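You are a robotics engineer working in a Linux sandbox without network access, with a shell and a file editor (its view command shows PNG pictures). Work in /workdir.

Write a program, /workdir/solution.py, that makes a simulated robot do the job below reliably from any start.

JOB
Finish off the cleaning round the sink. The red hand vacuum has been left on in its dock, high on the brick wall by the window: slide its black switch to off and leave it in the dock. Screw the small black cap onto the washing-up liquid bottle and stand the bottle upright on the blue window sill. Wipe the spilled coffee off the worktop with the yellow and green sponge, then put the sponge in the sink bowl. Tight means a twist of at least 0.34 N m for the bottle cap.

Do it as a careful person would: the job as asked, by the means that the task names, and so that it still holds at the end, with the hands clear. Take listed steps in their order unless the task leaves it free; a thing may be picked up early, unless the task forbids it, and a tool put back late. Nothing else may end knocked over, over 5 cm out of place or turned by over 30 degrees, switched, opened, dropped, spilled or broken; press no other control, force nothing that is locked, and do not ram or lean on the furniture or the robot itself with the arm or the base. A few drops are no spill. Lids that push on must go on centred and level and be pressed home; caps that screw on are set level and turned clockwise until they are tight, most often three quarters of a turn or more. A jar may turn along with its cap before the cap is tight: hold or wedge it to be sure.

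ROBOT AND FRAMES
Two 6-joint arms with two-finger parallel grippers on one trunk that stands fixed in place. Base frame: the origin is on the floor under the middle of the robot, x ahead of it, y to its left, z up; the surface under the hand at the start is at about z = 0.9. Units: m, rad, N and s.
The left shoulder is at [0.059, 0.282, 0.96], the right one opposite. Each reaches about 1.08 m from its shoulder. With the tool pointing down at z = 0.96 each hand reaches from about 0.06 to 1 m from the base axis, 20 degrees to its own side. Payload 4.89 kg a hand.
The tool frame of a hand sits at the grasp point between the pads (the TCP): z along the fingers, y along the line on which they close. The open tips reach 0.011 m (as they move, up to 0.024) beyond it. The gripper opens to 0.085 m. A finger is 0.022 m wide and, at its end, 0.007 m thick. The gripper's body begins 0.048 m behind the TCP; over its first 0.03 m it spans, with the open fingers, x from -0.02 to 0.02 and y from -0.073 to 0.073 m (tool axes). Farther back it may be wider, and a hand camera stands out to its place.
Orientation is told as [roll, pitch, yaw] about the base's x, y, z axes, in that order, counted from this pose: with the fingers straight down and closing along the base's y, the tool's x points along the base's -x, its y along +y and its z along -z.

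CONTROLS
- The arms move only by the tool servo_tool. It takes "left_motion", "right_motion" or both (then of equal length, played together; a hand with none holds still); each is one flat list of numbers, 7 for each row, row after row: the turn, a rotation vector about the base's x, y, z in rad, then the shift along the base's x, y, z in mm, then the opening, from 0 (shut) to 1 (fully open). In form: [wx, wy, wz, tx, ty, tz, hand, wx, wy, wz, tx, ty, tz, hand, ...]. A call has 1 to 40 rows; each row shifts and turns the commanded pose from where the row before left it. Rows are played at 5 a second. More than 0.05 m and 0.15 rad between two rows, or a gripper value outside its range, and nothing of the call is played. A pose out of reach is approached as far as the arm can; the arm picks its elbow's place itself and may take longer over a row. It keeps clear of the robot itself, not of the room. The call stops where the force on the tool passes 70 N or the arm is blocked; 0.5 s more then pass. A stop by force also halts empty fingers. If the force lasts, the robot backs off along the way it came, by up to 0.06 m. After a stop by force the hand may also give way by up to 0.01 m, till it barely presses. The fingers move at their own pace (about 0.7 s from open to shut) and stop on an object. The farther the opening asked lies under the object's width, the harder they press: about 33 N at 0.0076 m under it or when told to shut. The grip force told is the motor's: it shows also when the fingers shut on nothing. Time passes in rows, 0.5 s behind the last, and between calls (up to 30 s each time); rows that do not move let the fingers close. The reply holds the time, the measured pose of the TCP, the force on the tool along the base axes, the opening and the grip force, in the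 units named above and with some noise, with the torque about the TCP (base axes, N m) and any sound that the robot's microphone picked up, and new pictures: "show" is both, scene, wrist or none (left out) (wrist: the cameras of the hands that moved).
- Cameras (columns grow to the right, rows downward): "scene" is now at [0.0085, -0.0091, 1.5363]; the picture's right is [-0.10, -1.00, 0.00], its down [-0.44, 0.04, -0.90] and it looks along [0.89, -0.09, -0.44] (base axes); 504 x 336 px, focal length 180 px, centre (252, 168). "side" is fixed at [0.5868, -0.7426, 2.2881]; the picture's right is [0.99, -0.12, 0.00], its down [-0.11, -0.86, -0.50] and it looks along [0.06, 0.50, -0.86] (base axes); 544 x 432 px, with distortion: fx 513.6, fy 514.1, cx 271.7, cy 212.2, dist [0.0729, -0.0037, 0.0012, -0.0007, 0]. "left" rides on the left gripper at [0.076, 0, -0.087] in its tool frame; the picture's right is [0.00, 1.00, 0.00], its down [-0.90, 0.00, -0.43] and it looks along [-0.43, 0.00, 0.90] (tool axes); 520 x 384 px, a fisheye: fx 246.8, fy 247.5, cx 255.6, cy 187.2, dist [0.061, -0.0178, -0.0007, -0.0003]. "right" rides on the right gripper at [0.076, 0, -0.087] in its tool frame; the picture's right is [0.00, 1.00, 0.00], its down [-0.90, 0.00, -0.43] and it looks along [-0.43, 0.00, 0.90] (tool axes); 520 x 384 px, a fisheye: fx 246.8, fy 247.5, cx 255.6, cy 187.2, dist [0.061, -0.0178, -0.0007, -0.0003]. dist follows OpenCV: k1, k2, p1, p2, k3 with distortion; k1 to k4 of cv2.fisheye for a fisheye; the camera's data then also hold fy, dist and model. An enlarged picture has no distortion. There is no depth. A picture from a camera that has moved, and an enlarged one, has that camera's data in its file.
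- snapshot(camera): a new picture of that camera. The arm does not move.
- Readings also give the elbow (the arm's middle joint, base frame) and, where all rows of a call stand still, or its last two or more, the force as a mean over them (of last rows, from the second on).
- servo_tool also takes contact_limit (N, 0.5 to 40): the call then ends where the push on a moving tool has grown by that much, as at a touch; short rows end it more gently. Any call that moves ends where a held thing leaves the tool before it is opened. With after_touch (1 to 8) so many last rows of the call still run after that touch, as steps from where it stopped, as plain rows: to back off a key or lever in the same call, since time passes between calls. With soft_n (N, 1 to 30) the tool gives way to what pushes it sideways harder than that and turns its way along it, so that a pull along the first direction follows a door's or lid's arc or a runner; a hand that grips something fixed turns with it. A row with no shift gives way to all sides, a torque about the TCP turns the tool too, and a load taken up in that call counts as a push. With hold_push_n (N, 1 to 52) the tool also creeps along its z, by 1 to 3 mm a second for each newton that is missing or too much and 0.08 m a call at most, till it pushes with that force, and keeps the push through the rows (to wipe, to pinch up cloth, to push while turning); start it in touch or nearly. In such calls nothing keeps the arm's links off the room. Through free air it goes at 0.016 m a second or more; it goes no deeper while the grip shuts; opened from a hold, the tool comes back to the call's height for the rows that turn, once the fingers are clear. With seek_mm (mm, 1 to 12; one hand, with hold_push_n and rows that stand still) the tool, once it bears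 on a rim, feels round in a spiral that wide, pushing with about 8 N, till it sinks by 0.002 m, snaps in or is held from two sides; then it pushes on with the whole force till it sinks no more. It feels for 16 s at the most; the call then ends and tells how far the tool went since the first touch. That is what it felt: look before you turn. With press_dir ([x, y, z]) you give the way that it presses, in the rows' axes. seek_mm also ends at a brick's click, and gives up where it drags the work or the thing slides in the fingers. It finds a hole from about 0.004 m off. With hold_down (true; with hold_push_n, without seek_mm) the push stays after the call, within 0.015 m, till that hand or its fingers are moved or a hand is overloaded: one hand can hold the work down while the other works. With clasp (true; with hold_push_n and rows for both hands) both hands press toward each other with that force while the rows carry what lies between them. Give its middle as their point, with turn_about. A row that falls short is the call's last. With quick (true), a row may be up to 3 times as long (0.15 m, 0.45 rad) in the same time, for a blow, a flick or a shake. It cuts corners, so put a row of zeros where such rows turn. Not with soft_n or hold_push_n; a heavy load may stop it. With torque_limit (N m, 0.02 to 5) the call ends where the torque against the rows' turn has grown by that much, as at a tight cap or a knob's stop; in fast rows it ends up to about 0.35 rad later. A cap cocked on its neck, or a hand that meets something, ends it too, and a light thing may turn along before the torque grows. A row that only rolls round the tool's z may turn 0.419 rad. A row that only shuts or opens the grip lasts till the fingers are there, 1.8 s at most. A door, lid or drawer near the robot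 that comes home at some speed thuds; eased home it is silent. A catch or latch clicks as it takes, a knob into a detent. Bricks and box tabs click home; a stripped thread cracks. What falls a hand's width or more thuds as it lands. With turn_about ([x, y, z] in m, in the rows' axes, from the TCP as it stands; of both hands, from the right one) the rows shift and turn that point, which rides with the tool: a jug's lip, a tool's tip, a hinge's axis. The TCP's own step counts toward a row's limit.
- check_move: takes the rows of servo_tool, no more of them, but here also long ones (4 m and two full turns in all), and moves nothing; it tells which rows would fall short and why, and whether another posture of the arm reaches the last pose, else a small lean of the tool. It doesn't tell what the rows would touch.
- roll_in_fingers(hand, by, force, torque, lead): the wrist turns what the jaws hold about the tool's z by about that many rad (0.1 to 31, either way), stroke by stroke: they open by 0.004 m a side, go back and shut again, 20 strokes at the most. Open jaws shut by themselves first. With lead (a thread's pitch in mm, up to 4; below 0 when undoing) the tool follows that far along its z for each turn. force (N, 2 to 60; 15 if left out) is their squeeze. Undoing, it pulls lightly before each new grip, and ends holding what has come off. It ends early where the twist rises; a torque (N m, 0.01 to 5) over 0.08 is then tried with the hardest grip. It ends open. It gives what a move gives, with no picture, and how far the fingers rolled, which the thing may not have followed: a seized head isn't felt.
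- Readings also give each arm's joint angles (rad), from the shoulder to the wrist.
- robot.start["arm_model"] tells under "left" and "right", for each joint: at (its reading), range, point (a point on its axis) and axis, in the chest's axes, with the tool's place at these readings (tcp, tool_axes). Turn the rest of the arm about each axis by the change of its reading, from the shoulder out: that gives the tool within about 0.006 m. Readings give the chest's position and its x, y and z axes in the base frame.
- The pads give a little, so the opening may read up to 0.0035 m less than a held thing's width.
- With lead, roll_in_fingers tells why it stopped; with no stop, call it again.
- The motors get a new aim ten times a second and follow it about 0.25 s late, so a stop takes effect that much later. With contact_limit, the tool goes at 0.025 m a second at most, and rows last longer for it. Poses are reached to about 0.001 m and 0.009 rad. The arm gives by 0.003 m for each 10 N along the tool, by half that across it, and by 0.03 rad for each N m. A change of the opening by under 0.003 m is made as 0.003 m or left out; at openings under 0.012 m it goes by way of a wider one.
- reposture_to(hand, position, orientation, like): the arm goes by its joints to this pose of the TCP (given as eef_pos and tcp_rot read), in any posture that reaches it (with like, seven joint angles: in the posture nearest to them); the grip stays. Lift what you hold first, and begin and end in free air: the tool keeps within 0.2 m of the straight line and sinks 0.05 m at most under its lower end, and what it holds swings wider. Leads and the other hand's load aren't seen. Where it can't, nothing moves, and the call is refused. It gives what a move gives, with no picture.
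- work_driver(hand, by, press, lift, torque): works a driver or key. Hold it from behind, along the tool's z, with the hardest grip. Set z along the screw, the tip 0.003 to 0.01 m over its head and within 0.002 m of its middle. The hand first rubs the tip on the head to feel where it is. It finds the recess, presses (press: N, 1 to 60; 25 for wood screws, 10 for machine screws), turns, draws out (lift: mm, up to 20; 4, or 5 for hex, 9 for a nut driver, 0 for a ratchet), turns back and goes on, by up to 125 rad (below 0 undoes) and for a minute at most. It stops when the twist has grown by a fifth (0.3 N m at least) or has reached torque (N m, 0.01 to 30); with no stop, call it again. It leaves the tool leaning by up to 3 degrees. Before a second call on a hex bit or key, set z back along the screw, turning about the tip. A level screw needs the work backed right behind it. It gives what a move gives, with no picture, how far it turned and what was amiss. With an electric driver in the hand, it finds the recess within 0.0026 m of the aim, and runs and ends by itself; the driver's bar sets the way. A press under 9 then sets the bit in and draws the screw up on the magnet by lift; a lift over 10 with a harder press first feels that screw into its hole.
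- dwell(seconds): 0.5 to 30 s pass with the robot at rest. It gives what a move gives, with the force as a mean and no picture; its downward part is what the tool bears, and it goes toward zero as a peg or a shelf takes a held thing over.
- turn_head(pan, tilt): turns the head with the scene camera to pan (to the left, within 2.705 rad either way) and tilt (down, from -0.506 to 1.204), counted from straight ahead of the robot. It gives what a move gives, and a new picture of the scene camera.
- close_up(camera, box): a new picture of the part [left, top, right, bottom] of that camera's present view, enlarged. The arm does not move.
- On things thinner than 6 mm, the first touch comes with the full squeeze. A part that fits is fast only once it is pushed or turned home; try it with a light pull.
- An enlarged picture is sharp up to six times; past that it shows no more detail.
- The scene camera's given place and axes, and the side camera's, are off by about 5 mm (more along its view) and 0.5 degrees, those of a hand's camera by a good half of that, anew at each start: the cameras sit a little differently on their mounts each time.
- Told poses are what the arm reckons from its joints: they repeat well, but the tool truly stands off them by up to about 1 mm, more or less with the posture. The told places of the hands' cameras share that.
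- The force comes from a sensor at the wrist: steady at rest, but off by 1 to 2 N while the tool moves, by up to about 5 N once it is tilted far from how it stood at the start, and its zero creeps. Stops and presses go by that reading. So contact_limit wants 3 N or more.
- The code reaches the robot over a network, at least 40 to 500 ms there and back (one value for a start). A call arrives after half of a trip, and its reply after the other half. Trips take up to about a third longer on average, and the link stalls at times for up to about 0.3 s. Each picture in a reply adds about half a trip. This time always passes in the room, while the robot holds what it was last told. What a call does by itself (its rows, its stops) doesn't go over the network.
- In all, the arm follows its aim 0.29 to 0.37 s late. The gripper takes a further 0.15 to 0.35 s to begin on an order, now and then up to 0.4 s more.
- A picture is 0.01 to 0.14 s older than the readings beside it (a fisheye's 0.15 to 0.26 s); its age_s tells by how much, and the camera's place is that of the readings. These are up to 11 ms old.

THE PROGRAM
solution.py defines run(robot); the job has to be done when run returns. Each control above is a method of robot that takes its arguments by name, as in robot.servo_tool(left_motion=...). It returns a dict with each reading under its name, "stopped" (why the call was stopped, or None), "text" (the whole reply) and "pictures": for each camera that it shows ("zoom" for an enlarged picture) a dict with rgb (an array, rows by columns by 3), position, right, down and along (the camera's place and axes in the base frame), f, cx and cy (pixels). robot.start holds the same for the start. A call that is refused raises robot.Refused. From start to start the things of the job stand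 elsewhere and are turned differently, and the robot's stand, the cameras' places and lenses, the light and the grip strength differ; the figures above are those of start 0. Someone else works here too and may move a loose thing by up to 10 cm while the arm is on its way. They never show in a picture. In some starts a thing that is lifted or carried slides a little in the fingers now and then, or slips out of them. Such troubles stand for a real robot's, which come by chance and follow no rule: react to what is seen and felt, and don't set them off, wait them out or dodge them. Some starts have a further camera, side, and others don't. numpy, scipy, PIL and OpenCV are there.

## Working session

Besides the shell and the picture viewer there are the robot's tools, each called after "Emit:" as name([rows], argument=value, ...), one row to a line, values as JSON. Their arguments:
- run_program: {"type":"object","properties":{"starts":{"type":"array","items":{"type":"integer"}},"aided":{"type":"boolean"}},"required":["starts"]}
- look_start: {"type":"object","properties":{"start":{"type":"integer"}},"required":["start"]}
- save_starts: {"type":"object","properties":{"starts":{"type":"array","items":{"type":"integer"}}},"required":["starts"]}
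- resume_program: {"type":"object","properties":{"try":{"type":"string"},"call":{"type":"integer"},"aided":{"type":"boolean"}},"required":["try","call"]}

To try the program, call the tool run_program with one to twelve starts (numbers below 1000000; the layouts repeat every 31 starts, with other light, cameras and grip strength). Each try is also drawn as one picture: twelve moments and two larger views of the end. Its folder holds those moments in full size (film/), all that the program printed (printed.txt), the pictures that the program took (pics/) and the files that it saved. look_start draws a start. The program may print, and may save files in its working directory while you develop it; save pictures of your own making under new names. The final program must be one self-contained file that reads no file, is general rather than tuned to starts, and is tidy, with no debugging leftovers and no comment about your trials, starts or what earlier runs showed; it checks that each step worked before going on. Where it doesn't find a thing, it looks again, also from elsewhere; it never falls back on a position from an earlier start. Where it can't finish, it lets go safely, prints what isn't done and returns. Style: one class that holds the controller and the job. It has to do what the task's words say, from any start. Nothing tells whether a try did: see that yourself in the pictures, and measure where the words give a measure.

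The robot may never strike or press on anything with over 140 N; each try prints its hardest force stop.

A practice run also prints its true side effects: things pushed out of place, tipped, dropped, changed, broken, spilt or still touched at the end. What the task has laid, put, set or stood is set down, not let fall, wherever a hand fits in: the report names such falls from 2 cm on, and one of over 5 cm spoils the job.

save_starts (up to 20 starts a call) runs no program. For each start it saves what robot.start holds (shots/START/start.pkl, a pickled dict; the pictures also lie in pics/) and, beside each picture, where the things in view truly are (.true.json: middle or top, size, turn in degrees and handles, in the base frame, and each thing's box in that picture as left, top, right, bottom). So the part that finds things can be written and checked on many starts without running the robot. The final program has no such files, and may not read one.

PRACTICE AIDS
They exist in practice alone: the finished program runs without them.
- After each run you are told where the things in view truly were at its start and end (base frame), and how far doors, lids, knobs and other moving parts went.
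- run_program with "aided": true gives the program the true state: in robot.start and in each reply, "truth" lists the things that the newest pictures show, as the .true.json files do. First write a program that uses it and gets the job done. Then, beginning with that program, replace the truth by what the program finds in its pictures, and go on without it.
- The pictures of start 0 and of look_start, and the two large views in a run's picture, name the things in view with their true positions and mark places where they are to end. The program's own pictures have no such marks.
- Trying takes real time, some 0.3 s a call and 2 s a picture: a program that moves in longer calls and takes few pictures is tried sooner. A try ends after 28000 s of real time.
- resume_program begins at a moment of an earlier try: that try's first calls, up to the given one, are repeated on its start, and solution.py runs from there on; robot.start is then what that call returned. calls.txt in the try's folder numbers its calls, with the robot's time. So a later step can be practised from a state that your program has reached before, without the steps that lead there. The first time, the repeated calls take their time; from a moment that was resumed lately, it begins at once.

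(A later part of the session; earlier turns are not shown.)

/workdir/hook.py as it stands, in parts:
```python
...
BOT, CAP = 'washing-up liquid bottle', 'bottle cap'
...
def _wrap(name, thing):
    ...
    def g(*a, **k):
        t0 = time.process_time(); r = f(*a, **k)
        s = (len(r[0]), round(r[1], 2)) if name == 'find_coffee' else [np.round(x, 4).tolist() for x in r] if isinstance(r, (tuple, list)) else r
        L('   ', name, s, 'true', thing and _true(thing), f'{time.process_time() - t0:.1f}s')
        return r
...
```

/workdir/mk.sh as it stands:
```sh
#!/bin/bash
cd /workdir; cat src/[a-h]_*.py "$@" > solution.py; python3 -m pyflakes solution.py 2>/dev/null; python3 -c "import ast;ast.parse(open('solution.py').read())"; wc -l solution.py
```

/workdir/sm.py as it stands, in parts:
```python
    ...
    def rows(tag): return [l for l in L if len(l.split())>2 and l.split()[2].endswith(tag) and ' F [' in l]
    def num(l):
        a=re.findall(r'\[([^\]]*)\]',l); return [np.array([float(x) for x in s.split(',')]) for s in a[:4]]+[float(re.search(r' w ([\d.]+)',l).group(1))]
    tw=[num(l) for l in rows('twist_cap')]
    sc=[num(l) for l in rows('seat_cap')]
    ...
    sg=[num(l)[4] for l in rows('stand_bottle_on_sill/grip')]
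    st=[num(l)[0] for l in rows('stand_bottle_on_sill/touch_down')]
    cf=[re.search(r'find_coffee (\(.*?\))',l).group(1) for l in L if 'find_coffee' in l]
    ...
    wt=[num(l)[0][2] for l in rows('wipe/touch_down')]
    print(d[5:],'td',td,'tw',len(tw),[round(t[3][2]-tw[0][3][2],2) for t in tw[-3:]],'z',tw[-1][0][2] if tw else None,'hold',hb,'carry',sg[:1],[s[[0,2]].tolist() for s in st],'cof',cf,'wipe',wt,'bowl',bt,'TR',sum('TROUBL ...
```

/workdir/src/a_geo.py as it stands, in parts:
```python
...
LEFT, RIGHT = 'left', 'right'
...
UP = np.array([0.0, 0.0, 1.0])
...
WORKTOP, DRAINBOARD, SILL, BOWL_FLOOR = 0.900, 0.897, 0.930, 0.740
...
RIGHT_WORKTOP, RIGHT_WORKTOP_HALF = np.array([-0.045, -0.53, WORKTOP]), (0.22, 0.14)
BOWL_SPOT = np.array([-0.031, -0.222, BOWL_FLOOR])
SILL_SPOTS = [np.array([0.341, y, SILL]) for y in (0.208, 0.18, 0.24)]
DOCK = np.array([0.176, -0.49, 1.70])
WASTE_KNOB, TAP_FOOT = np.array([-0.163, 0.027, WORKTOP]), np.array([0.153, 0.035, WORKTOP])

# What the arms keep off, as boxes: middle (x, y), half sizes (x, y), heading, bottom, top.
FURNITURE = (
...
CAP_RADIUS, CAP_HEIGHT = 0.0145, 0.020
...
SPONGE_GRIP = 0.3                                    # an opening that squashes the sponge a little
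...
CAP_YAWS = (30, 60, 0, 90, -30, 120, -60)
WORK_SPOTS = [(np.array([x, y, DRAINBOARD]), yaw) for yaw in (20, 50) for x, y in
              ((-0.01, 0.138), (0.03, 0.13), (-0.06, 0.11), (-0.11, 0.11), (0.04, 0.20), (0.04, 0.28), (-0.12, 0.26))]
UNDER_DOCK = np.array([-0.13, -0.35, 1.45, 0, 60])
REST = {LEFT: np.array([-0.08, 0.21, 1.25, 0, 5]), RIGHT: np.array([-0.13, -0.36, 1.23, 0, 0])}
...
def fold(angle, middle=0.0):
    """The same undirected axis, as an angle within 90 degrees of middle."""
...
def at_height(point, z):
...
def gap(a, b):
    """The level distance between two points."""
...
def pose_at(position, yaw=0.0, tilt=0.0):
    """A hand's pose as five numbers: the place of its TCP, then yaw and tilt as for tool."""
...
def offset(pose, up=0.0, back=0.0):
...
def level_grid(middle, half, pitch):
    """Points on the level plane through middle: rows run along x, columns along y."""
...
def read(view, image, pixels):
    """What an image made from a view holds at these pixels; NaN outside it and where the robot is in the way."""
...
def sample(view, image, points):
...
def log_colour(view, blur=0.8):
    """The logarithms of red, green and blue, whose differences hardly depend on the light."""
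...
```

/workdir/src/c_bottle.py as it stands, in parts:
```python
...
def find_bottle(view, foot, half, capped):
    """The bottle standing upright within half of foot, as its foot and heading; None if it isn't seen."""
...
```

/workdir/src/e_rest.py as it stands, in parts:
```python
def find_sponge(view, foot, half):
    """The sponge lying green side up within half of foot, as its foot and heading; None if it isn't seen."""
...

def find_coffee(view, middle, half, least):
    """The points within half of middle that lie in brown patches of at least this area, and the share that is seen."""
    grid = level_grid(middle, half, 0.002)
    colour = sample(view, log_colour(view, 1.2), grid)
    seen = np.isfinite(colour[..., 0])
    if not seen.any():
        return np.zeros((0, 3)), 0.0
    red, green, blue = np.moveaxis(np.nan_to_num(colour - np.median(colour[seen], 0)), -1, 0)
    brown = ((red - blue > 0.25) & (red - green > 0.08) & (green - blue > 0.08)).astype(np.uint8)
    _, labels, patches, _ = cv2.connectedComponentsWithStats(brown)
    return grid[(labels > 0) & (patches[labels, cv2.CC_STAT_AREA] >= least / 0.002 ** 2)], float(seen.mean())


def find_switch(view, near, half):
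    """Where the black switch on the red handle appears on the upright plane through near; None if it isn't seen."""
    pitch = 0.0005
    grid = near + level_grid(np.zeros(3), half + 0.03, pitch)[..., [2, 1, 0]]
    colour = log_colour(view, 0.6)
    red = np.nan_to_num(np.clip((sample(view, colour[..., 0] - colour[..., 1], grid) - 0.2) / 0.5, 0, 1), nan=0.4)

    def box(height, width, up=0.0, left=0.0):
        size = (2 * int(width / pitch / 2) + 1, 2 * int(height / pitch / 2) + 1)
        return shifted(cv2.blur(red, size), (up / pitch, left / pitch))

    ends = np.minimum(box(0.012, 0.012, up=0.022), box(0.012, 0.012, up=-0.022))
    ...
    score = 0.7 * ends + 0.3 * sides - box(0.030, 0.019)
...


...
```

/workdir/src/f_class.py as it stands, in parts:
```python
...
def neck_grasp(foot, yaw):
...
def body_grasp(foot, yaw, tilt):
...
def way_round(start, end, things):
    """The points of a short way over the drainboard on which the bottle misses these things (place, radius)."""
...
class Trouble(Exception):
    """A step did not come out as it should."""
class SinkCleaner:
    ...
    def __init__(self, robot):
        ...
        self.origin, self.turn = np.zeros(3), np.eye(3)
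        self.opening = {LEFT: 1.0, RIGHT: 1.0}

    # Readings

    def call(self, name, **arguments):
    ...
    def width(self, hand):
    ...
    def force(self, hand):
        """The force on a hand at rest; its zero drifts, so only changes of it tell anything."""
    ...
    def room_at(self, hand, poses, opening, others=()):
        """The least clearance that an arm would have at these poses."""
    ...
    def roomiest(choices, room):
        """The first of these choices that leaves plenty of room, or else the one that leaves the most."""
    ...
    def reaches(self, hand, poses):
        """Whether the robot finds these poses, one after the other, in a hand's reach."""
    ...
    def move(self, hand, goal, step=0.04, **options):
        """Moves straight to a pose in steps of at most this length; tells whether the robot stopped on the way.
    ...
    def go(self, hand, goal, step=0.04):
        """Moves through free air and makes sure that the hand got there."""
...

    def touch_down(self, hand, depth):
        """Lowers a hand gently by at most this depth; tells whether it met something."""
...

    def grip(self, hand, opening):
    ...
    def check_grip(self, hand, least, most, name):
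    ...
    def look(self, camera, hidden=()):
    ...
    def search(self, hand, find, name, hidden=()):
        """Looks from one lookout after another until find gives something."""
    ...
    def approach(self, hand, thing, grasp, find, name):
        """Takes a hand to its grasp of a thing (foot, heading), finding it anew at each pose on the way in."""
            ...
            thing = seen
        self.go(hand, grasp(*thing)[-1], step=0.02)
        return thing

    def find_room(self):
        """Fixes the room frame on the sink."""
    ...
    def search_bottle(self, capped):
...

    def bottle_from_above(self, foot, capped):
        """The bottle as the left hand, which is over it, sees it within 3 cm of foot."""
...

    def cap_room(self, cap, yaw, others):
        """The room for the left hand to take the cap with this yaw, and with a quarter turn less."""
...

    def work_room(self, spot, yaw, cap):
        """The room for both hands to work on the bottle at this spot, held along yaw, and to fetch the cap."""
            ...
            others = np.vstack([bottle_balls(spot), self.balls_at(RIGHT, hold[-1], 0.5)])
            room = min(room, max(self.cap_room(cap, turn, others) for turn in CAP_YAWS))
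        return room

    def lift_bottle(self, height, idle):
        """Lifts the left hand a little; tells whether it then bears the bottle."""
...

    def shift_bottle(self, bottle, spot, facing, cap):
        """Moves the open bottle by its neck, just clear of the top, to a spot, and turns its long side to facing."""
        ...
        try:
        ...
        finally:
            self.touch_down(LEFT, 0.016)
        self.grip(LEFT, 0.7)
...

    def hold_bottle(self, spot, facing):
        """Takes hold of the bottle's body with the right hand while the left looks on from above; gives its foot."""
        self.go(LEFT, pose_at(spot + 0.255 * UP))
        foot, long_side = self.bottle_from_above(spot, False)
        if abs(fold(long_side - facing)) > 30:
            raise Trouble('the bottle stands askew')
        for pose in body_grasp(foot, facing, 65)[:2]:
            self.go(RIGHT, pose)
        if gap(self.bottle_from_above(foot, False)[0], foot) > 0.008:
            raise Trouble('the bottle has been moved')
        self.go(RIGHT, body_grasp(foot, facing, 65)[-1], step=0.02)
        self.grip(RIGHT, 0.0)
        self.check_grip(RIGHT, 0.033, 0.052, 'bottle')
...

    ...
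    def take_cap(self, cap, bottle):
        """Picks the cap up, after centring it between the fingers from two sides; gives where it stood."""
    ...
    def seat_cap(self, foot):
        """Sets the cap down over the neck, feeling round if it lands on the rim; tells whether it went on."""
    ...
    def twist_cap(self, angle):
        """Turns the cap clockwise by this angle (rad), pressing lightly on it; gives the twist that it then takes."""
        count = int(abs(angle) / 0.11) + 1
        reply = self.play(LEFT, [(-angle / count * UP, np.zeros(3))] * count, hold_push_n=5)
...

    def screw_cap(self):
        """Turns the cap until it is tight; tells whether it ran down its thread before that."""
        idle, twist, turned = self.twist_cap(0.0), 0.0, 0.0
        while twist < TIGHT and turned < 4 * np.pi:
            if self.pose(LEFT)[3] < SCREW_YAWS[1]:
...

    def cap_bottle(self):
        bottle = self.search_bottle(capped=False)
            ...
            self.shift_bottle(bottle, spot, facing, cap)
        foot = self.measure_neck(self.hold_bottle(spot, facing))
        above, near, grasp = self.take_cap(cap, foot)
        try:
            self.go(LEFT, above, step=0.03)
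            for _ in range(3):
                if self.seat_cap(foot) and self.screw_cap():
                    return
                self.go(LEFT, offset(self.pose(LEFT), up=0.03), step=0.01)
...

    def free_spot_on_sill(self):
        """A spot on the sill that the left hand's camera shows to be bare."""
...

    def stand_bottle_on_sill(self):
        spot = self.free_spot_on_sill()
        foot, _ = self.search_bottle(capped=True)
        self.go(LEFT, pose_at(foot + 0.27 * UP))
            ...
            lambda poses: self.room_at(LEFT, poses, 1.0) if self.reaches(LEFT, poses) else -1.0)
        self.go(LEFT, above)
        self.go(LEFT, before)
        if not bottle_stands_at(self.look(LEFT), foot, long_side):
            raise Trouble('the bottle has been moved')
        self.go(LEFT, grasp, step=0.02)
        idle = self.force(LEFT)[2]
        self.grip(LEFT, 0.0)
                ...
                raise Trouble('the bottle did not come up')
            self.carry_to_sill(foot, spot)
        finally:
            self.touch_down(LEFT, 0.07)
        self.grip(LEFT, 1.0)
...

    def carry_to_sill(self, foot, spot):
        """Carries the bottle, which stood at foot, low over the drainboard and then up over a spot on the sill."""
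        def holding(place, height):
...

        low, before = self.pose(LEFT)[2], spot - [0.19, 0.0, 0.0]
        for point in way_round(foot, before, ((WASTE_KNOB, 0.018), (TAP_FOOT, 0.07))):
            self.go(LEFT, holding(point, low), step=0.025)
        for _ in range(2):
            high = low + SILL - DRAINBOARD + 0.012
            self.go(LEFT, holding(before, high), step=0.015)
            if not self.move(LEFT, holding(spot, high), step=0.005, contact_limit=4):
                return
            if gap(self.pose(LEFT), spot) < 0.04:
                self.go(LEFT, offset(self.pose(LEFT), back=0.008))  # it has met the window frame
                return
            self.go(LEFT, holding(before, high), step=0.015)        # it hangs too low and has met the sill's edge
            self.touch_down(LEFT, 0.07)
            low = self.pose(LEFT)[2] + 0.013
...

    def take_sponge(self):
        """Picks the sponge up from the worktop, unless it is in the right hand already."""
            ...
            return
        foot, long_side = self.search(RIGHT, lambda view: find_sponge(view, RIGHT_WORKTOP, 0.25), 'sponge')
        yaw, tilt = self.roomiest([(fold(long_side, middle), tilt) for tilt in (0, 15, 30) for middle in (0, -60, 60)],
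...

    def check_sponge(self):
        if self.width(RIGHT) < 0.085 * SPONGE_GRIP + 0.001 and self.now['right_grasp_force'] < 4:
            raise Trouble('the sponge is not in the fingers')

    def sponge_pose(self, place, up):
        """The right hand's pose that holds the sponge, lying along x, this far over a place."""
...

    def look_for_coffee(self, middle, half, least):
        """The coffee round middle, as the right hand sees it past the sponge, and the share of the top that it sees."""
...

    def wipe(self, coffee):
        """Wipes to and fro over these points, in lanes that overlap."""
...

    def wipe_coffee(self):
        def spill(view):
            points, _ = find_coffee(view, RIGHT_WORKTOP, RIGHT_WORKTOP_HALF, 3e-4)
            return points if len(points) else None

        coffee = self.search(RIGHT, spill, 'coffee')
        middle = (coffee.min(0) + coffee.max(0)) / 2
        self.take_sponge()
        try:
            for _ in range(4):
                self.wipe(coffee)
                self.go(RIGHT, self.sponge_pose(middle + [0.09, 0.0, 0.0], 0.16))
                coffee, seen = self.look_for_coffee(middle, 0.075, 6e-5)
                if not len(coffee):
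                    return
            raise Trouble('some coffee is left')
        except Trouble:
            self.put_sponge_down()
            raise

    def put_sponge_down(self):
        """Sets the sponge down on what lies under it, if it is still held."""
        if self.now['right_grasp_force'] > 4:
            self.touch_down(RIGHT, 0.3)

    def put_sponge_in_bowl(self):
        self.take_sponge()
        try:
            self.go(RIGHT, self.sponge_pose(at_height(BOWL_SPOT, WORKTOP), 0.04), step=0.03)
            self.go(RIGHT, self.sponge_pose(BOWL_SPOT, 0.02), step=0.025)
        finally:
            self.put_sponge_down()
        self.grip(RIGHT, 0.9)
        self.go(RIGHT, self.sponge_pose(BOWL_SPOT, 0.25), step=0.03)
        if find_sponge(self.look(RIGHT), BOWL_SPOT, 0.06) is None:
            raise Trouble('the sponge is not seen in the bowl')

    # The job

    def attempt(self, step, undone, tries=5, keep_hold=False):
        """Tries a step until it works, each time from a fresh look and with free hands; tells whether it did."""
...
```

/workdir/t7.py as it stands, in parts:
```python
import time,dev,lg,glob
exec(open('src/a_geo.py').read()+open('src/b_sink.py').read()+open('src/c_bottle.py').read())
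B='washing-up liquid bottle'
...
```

```bash
cd /workdir && python3 - <<'E'
s=open('src/f_class.py').read()
def rep(a,b,n=1):
    global s
    assert s.count(a)==n,(a,s.count(a))
    s=s.replace(a,b)
rep('''    def shift_bottle(self, bottle, spot, facing, cap):''','''    def set_bottle_down(self, depth):
        """Lowers the left hand, by at most this depth, until what lies under the bottle has taken its weight."""
        lowest, laden = self.pose(LEFT)[2] - depth, self.force(LEFT)[2]
        for _ in range(4):
            if not self.touch_down(LEFT, self.pose(LEFT)[2] - lowest) or self.force(LEFT)[2] > laden + 1.3:
                return

    def shift_bottle(self, bottle, spot, facing, cap):''')
rep('self.touch_down(LEFT, 0.016)','self.set_bottle_down(0.016)')
rep('self.touch_down(LEFT, 0.07)','self.set_bottle_down(0.07)',2)
rep('''    def hold_bottle(self, spot, facing):''','''    def hold_bottle(self, spot, facing, cap):''')
rep('''        if abs(fold(long_side - facing)) > 30:
            raise Trouble('the bottle stands askew')
        for pose in body_grasp(foot, facing, 65)[:2]:
            self.go(RIGHT, pose)
        if gap(self.bottle_from_above(foot, False)[0], foot) > 0.008:
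            raise Trouble('the bottle has been moved')
        self.go(RIGHT, body_grasp(foot, facing, 65)[-1], step=0.02)
''','''        long_side = fold(long_side, facing)
        yaw = self.roomiest(np.linspace(np.clip(long_side, -10, 50), facing, 4), lambda yaw: self.work_room(foot, yaw, cap))
        if abs(long_side - yaw) > 20:
            raise Trouble('the bottle stands askew')
        above, before, grasp = body_grasp(foot, yaw, 65)
        self.go(RIGHT, above)
        self.go(RIGHT, before)
        if gap(self.bottle_from_above(foot, False)[0], foot) > 0.008:
            raise Trouble('the bottle has been moved')
        self.ease(RIGHT, grasp)
''')
rep('''    def touch_down(self, hand, depth):''','''    def ease(self, hand, goal):
        """Goes the last stretch to a grasp, ready to stop at a touch."""
        if self.move(hand, goal, step=0.005, contact_limit=8):
            raise Trouble(f'the {hand} hand met something on its way in')

    def touch_down(self, hand, depth):''')
rep('''        self.go(hand, grasp(*thing)[-1], step=0.02)
''','''        self.ease(hand, grasp(*thing)[-1])
''')
rep('''        self.go(LEFT, grasp, step=0.02)
''','''        self.ease(LEFT, grasp)
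''')
rep('self.hold_bottle(spot, facing))','self.hold_bottle(spot, facing, cap))')
rep('''        count = int(abs(angle) / 0.11) + 1''','''        count = int(abs(angle) / 0.11) + 1''')
rep('''    def screw_cap(self):
        """Turns the cap until it is tight; tells whether it ran down its thread before that."""
        idle, twist, turned = self.twist_cap(0.0), 0.0, 0.0
''','''    def screw_cap(self, idle):
        """Turns the cap until its twist, counted from idle, is tight; tells whether it ran down its thread before."""
        twist, turned = 0.0, 0.0
''')
rep('''            self.go(LEFT, above, step=0.03)
            for _ in range(3):
                if self.seat_cap(foot) and self.screw_cap():''','''            self.go(LEFT, above, step=0.03)
            idle = self.now['left_wrist_torque'][2]
            for _ in range(3):
                if self.seat_cap(foot) and self.screw_cap(idle):''')
rep('''        low, before = self.pose(LEFT)[2], spot - [0.19, 0.0, 0.0]''','''        low, before = self.pose(LEFT)[2], spot - [0.15, 0.0, 0.0]''')
rep('''            if not self.move(LEFT, holding(spot, high), step=0.005, contact_limit=4):
                return
            if gap(self.pose(LEFT), spot) < 0.04:
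                self.go(LEFT, offset(self.pose(LEFT), back=0.008))  # it has met the window frame
                return
            self.go(LEFT, holding(before, high), step=0.015)        # it hangs too low and has met the sill's edge
''','''            free = self.force(LEFT)[0]
            stopped = self.move(LEFT, holding(spot, high), step=0.005, contact_limit=4)
            if gap(self.pose(LEFT), spot) < 0.04:
                if stopped or self.force(LEFT)[0] < free - 1.0:
                    self.go(LEFT, offset(self.pose(LEFT), back=0.007))  # it has met the window frame
                return
            self.go(LEFT, holding(before, high), step=0.015)            # it hangs too low and has met the sill's edge
''')
open('src/f_class.py','w').write(s)
s=open('src/a_geo.py').read()
rep('[0.341, y, SILL]','[0.339, y, SILL]')
open('src/a_geo.py','w').write(s)
E
cat > dv.py <<'E'
def DEV(me):
    me.find_room(); me.cap_bottle()
    def tr(tag):
        me.look(LEFT); me.call('snapshot', camera='scene'); print(tag, 'hand', me.pose(LEFT)[3].round(1), 'T', me.now['left_wrist_torque'][2], 'cap', _T[CAP]['yaw'], _T[CAP]['centre'], 'bot', _T[BOT]['yaw'], [k for k in _T[CAP] if k not in ('name','centre','size','yaw','tilt','foot_top_z','box')])
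    tr('tight')
    me.grip(LEFT, 0.6); tr('open')
    me.call('dwell', seconds=20); tr('later')
    me.go(LEFT, pose_at(me.pose(LEFT)[:3], 0.0)); me.grip(LEFT, 0.0); tr('regrip')
    print([(round(me.twist_cap(0.01), 2), me.pose(LEFT)[3].round(1)) for _ in range(8)]); tr('more')
    print([(round(me.twist_cap(-0.03), 2), me.pose(LEFT)[3].round(1)) for _ in range(8)]); tr('undo')
E
./mk.sh hook.py dv.py
```

```text
1178 solution.py
```

Emit:
run_program(starts=[16], aided=true)

```text
start 16: the program ran to its end; ended at 190 s after 100 calls; force stops 0; side effects: washing up liquid is still touched; washing up liquid/cap is still touched; sponge was laid on the spill, not wiped over it; picture: runs/019_start16/film.png
truly, at the start (base frame, m): vacuum switch middle [0.809, -0.442, 1.683], slid to 0.009 (shut 0.0, open 0.009); washing-up liquid bottle middle [0.495, 0.2, 0.985], turned 52.0 degrees; window sill top [0.974, 0.05, 0.93], turned -90.0 degrees; sponge middle [0.698, -0.421, 0.916]; sink bowl top [0.631, -0.121, 0.74], turned -90.0 degrees; roll of sandwich bags middle [0.718, 0.518, 1.242], turned -90.0 degrees; bottle cap middle [0.53, 0.34, 0.907], turned -90.0 degrees; roll of freezer bags middle [0.743, 0.553, 1.255], turned -90.0 degrees; tap spout middle [0.762, 0.033, 1.148], turned to 0.0 degrees (shut -15.0, open 95.0); waste knob middle [0.468, 0.079, 0.908], turned to -0.0 degrees (shut 0.0, open 70.0); roll of bin bags middle [0.743, 0.602, 1.257], turned -90.0 degrees; ice cube bag box middle [0.742, 0.602, 1.295], turned 0.0 degrees; washing soda box middle [0.685, 0.684, 1.298], turned -90.0 degrees; tap lever middle [0.784, -0.007, 1.012], turned to 0.0 degrees (shut 0.0, open 30.0); soap pump middle [0.896,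 0.496, 1.134], slid to -0.0 (shut 0.0, open 0.013)
truly, at the end (base frame, m): vacuum switch middle [0.809, -0.442, 1.683], slid to 0.009 (shut 0.0, open 0.009); washing-up liquid bottle middle [0.625, 0.188, 0.986], turned -1.0 degrees; window sill top [0.974, 0.05, 0.93], turned -90.0 degrees; sponge middle [0.698, -0.421, 0.916]; sink bowl top [0.631, -0.121, 0.74], turned -90.0 degrees; bottle cap middle [0.625, 0.188, 1.067], turned 126.0 degrees; waste knob middle [0.468, 0.079, 0.908], turned to -0.0 degrees (shut 0.0, open 70.0); tap spout middle [0.762, 0.033, 1.148], turned to 0.0 degrees (shut -15.0, open 95.0); tap temperature collar middle [0.784, 0.01, 0.963], turned to -0.0 degrees (shut -30.0, open 45.0); tap lever middle [0.784, -0.007, 1.012], turned to 0.0 degrees (shut 0.0, open 30.0); sink plug middle [0.531, -0.036, 0.752], turned -90.0 degrees; roll of sandwich bags middle [0.718, 0.518, 1.242], turned -90.0 degrees; waste pin middle [0.631, -0.121, 0.734], slid to -0.0 (shut 0.0, open 0.011); hand soap bottle middle [0.9, 0.493, 1.044], turned -74.0 degrees; soap pump middle [0.896, 0.496, 1.134], slid to -0.0 (shut 0.0, open 0.013); balm lid middle [0.9, 0.497, 0.965], turned -70.0 degrees
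truly, parts that move: vacuum switch slides from 0 (shut) to 9 (open) mm: 9 at the start, 9 to 9 on the way, 9 at the end; tap spout turns from -15 (shut) to 95 (open) degrees: 0 at the start, 0 to 0 on the way, 0 at the end; waste knob turns from 0 (shut) to 70 (open) degrees: -0 at the start, -0 to -0 on the way, -0 at the end; tap lever turns from 0 (shut) to 30 (open) degrees: 0 at the start, 0 to 0 on the way, 0 at the end; soap pump slides from 0 (shut) to 13 (open) mm: -0 at the start, -0 to -0 on the way, -0 at the end; tap temperature collar turns from -30 (shut) to 45 (open) degrees: -0 at the start, -0 to -0 on the way, -0 at the end; waste pin slides from 0 (shut) to 11 (open) mm: -0 at the start, -0 to -0 on the way, -0 at the end; right stop valve turns from 0 (shut) to 360 (open) degrees: 360 at the start, 360 to 360 on the way, 360 at the end
tight hand -124.1 T 0.47 cap 116.0 [0.624, 0.189, 1.067] bot -2.0 []
open hand -123.8 T 0.0 cap 117.0 [0.625, 0.187, 1.067] bot -2.0 []
later hand -123.8 T -0.01 cap 117.0 [0.625, 0.187, 1.067] bot -2.0 []
regrip hand -1.3 T -0.02 cap 118.0 [0.625, 0.188, 1.067] bot -2.0 []
[(0.11, np.float64(-1.6)), (0.17, np.float64(-1.7)), (0.32, np.float64(-2.1)), (0.47, np.float64(-2.5)), (0.48, np.float64(-3.2)), (0.48, np.float64(-3.4)), (0.5, np.float64(-4.0)), (0.5, np.float64(-4.6))]
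more hand -4.6 T 0.5 cap 114.0 [0.625, 0.189, 1.067] bot -3.0 []
[(0.09, np.float64(-3.8)), (-0.28, np.float64(-2.8)), (-0.53, np.float64(-1.7)), (-0.48, np.float64(0.4)), (-0.43, np.float64(2.2)), (-0.38, np.float64(4.0)), (-0.33, np.float64(5.8)), (-0.29, np.float64(7.3))]
undo hand 7.3 T -0.29 cap 126.0 [0.625, 0.188, 1.067] bot -1.0 []
#100 t=189 END
```

```bash
cd /workdir && python3 - <<'E'
s=open('src/f_class.py').read()
def rep(a,b,n=1):
    global s
    assert s.count(a)==n,(a,s.count(a))
    s=s.replace(a,b)
def between(a,b,new):
    global s
    i=s.index(a); j=s.index(b,i)
    s=s[:i]+new+s[j:]
rep('''        self.opening = {LEFT: 1.0, RIGHT: 1.0}
''','''        self.opening = {LEFT: 1.0, RIGHT: 1.0}
        self.spill = None
''')
between('    def shift_bottle(','    def hold_bottle(','''    def shift_bottle(self, bottle, spot, facing, cap=None):
        """Moves the bottle by its neck, just clear of the top, to a spot, and turns its long side to facing.

        cap is where the cap lies, or None once it is on the bottle."""
        turn = fold(facing - bottle[1])
        yaw = self.roomiest(
            sorted(range(-50, 71, 10), key=lambda yaw: abs(yaw - 10) + 0.9 * abs(yaw + turn - 10)),
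            lambda yaw: self.room_at(LEFT, neck_grasp(bottle[0], yaw) + neck_grasp(spot, yaw + turn), 0.7))
        self.opening[LEFT] = 0.7
        foot, long_side = self.approach(LEFT, bottle, lambda foot, _: neck_grasp(foot, yaw),
                                        lambda view, foot, _: find_bottle(view, foot, 0.03, cap is None), 'bottle')
        turn = fold(facing - long_side, turn)
        way = way_round(foot, spot, FITTINGS + ([] if cap is None else [(cap, CAP_RADIUS)]))
        idle = self.force(LEFT)[2]
        self.grip(LEFT, 0.0)
        self.check_grip(LEFT, 0.008, 0.032, 'bottle')
        try:
            if not self.lift_bottle(0.009, idle):
                raise Trouble('the bottle did not come up')
            for point in way:
                self.go(LEFT, neck_grasp(at_height(point, foot[2] + 0.009), yaw)[-1], step=0.015)
            self.go(LEFT, neck_grasp(at_height(spot, foot[2] + 0.009), yaw + turn)[-1])
        finally:
            self.set_bottle_down(0.016)
        self.grip(LEFT, 0.7)
        self.go(LEFT, offset(self.pose(LEFT), up=0.07), step=0.025)

''')
rep('''        self.go(LEFT, pose_at(spot + 0.255 * UP))
        foot, long_side = self.bottle_from_above(spot, False)
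''','''        foot, long_side = self.look_down_on_bottle(spot, capped=False)
''')
between('    def bottle_from_above(','    def cap_room(','''    def look_down_on_bottle(self, foot, capped):
        """Takes the left hand over the bottle, which should stand within 3 cm of foot, and finds it from there."""
        self.go(LEFT, pose_at(foot + 0.26 * UP))
        found = find_bottle(self.look(LEFT), foot, 0.03, capped)
        if found is None:
            raise Trouble('the bottle is no longer where it was')
        return found

''')
rep("gap(self.bottle_from_above(foot, False)[0], foot)","gap(self.look_down_on_bottle(foot, capped=False)[0], foot)")
rep('''            room = min(room, max(self.cap_room(cap, turn, others) for turn in CAP_YAWS))
        return room
''','''            room = min(room, max(self.cap_room(cap, turn, others) for turn in CAP_YAWS))
        return room if room <= 0 or self.reaches(RIGHT, hold) else -1.0
''')
between('        above, near, grasp = self.take_cap(','    def free_spot_on_sill(','''        above, _, grasp = self.take_cap(cap, foot)
        try:
            self.go(LEFT, above, step=0.03)
            idle = self.now['left_wrist_torque'][2]
            for _ in range(3):
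                if self.seat_cap(foot) and self.screw_cap(idle):
                    return
                if not self.lift_cap():
                    break
            raise Trouble('the cap does not run on its thread')
        except Trouble:
            if self.width(LEFT) > 0.02 and self.lift_cap():
                self.move(LEFT, above)
                self.move(LEFT, offset(grasp, up=0.012))
                self.touch_down(LEFT, 0.025)
            raise

''')
rep('''    def cap_bottle(self):''','''    def lift_cap(self):
        """Lifts the cap a little, without tugging at it; tells whether it came."""
        return not self.move(LEFT, offset(self.pose(LEFT), up=0.025), step=0.004, contact_limit=8)

    def cap_bottle(self):''')
between('''        foot, _ = self.search_bottle(capped=True)''','''        self.go(LEFT, above)
        self.go(LEFT, before)''','''        foot, long_side = self.look_down_on_bottle(self.search_bottle(capped=True)[0], capped=True)
        if gap(foot, WORK_SPOT) > 0.025 or abs(fold(long_side - 5)) > 35:
            self.shift_bottle((foot, long_side), WORK_SPOT, 5)
            foot, long_side = self.look_down_on_bottle(WORK_SPOT, capped=True)
        above, before, grasp = body_grasp(foot, np.clip(fold(long_side), -20, 20), 60)
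''')
rep('self.carry_to_sill(foot, spot)','self.carry_to_sill(spot)')
rep('''    def carry_to_sill(self, foot, spot):
        """Carries the bottle, which stood at foot, low over''','''    def carry_to_sill(self, spot):
        """Carries the bottle low over''')
rep('''        for point in way_round(foot, before, ((WASTE_KNOB, 0.018), (TAP_FOOT, 0.07))):
            self.go(LEFT, holding(point, low), step=0.025)
''','''        self.go(LEFT, holding(before, low), step=0.025)
''')
between('    def take_sponge(self):','        foot, long_side = self.search(RIGHT','''    def holds_sponge(self):
        pressed = self.width(RIGHT) > 0.085 * SPONGE_GRIP + 0.001 or self.now['right_grasp_force'] > 4
        return self.opening[RIGHT] == SPONGE_GRIP and pressed

    def check_sponge(self):
        if not self.holds_sponge():
            raise Trouble('the sponge is not in the fingers')

    def take_sponge(self):
''')
between('''    def check_sponge(self):
        if self.width''','    def sponge_pose(','')
between('    def look_for_coffee(','    def wipe(','''    def coffee_left(self):
        """What is left of the spill, as the right hand sees it past the sponge."""
        middle = (self.spill.min(0) + self.spill.max(0)) / 2
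        pose = pose_at(middle + [0.09, 0.0, 0.19])
        self.go(RIGHT, pose)
        sponge = [[*pose[:3] + [ahead, 0.0, -0.022], 0.034] for ahead in (-0.025, 0.0, 0.025)]
        return find_coffee(self.look(RIGHT, sponge), middle, 0.075, 6e-5)

''')
between('    def wipe_coffee(self):','    # The job','''    def wipe_coffee(self):
        if self.spill is None:
            self.spill = self.search(RIGHT, lambda view: find_coffee(view, RIGHT_WORKTOP, RIGHT_WORKTOP_HALF, 3e-4), 'coffee')
        self.take_sponge()
        coffee = self.spill
        try:
            for _ in range(4):
                self.wipe(coffee)
                coffee = self.coffee_left()
                if coffee is None:
                    return
            raise Trouble('some coffee is left')
        except Trouble:
            self.put_sponge_down()
            raise

    def put_sponge_down(self):
        """Sets the sponge down on what lies under it, if it is still held."""
        if self.holds_sponge():
            self.touch_down(RIGHT, 0.3)

    def sees_sponge_in_bowl(self):
        self.opening[RIGHT] = 0.9
        self.go(RIGHT, pose_at(BOWL_SPOT + 0.28 * UP), step=0.03)
        return find_sponge(self.look(RIGHT), BOWL_SPOT, 0.1) is not None

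    def put_sponge_in_bowl(self):
        if not self.holds_sponge():
            if self.sees_sponge_in_bowl():
                return
            self.take_sponge()
        try:
            self.go(RIGHT, self.sponge_pose(at_height(BOWL_SPOT, WORKTOP), 0.04), step=0.03)
            self.go(RIGHT, self.sponge_pose(BOWL_SPOT, 0.02), step=0.025)
        finally:
            self.put_sponge_down()
        self.grip(RIGHT, 0.9)
        if not self.sees_sponge_in_bowl():
            raise Trouble('the sponge is not seen in the bowl')

''')
rep('''        foot, long_side = self.search(RIGHT, lambda view: find_sponge''','''        self.opening[RIGHT] = 1.0
        foot, long_side = self.search(RIGHT, lambda view: find_sponge''')
open('src/f_class.py','w').write(s)

s=open('src/e_rest.py').read()
between('def find_coffee(','def find_switch(','''def find_coffee(view, middle, half, least):
    """The points within half of middle that lie in brown patches of at least this area; None if there are none."""
    pitch = 0.002
    grid = level_grid(middle, half, pitch)
    colour = sample(view, log_colour(view, 1.2), grid)
    red, green, blue = np.moveaxis(np.nan_to_num(colour - np.nanmedian(colour, (0, 1))), -1, 0)
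    brown = ((red - blue > 0.25) & (red - green > 0.08) & (green - blue > 0.08)).astype(np.uint8)
    _, labels, patches, _ = cv2.connectedComponentsWithStats(brown)
    points = grid[(labels > 0) & (patches[labels, cv2.CC_STAT_AREA] >= least / pitch ** 2)]
    return points if len(points) else None


''')
open('src/e_rest.py','w').write(s)
s=open('src/a_geo.py').read()
rep('''WASTE_KNOB, TAP_FOOT = np.array([-0.163, 0.027, WORKTOP]), np.array([0.153, 0.035, WORKTOP])
''','''WASTE_KNOB, TAP_FOOT = np.array([-0.163, 0.027, WORKTOP]), np.array([0.153, 0.035, WORKTOP])
FITTINGS = [(WASTE_KNOB, 0.018), (TAP_FOOT, 0.03)]
''')
rep('''UNDER_DOCK =''','''WORK_SPOT = WORK_SPOTS[0][0]
UNDER_DOCK =''')
open('src/a_geo.py','w').write(s)
s=open('hook.py').read()
rep("s = (len(r[0]), round(r[1], 2)) if name == 'find_coffee'","s = (0 if r is None else len(r),) if name == 'find_coffee'")
open('hook.py','w').write(s)
s=open('sm.py').read()
rep("tw=[num(l)","np.set_printoptions(legacy='1.25'); tw=[num(l)")
rep("[round(t[3][2]-tw[0][3][2],2) for t in tw[-3:]]","[round(t[3][2],2) for t in tw[-3:]]")
rep("rows('stand_bottle_on_sill/touch_down')","rows('stand_bottle_on_sill/set_bottle_down/touch_down')")
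open('sm.py','w').write(s)
E
./mk.sh hook.py; grep -n "def take_sponge" -A16 src/f_class.py
```

```text
1182 solution.py
552:    def take_sponge(self):
553-        self.opening[RIGHT] = 1.0
554-        foot, long_side = self.search(RIGHT, lambda view: find_sponge(view, RIGHT_WORKTOP, 0.25), 'sponge')
555-        yaw, tilt = self.roomiest([(fold(long_side, middle), tilt) for tilt in (0, 15, 30) for middle in (0, -60, 60)],
556-                                  lambda choice: self.room_at(RIGHT, sponge_grasp(foot, *choice), 1.0))
557-        self.approach(RIGHT, (foot, long_side), lambda foot, long_side: sponge_grasp(foot, fold(long_side, yaw), tilt),
558-                      lambda view, foot, _: find_sponge(view, foot, 0.03), 'sponge')
559-        self.grip(RIGHT, SPONGE_GRIP)
560-        self.go(RIGHT, offset(self.pose(RIGHT), up=0.025), step=0.012)
561-        self.check_sponge()
562-
563-    def sponge_pose(self, place, up):
564-        """The right hand's pose that holds the sponge, lying along x, this far over a place."""
565-        return offset(sponge_grasp(place, 0.0, round(self.pose(RIGHT)[4] / 15) * 15)[-1], up=up)
566-
567-    def coffee_left(self):
568-        """What is left of the spill, as the right hand sees it past the sponge."""
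```

```bash
cd /workdir && python3 - <<'E'
s=open('src/f_class.py').read()
def rep(a,b,n=1):
    global s
    assert s.count(a)==n,(a,s.count(a))
    s=s.replace(a,b)
rep("        self.spill = None\n","        self.spill, self.sponge_tilt = None, 0.0\n")
rep("        self.grip(RIGHT, SPONGE_GRIP)\n","        self.grip(RIGHT, SPONGE_GRIP)\n        self.sponge_tilt = tilt\n")
rep("round(self.pose(RIGHT)[4] / 15) * 15","self.sponge_tilt")
open('src/f_class.py','w').write(s)
E
./mk.sh hook.py
```

```text
1183 solution.py
```

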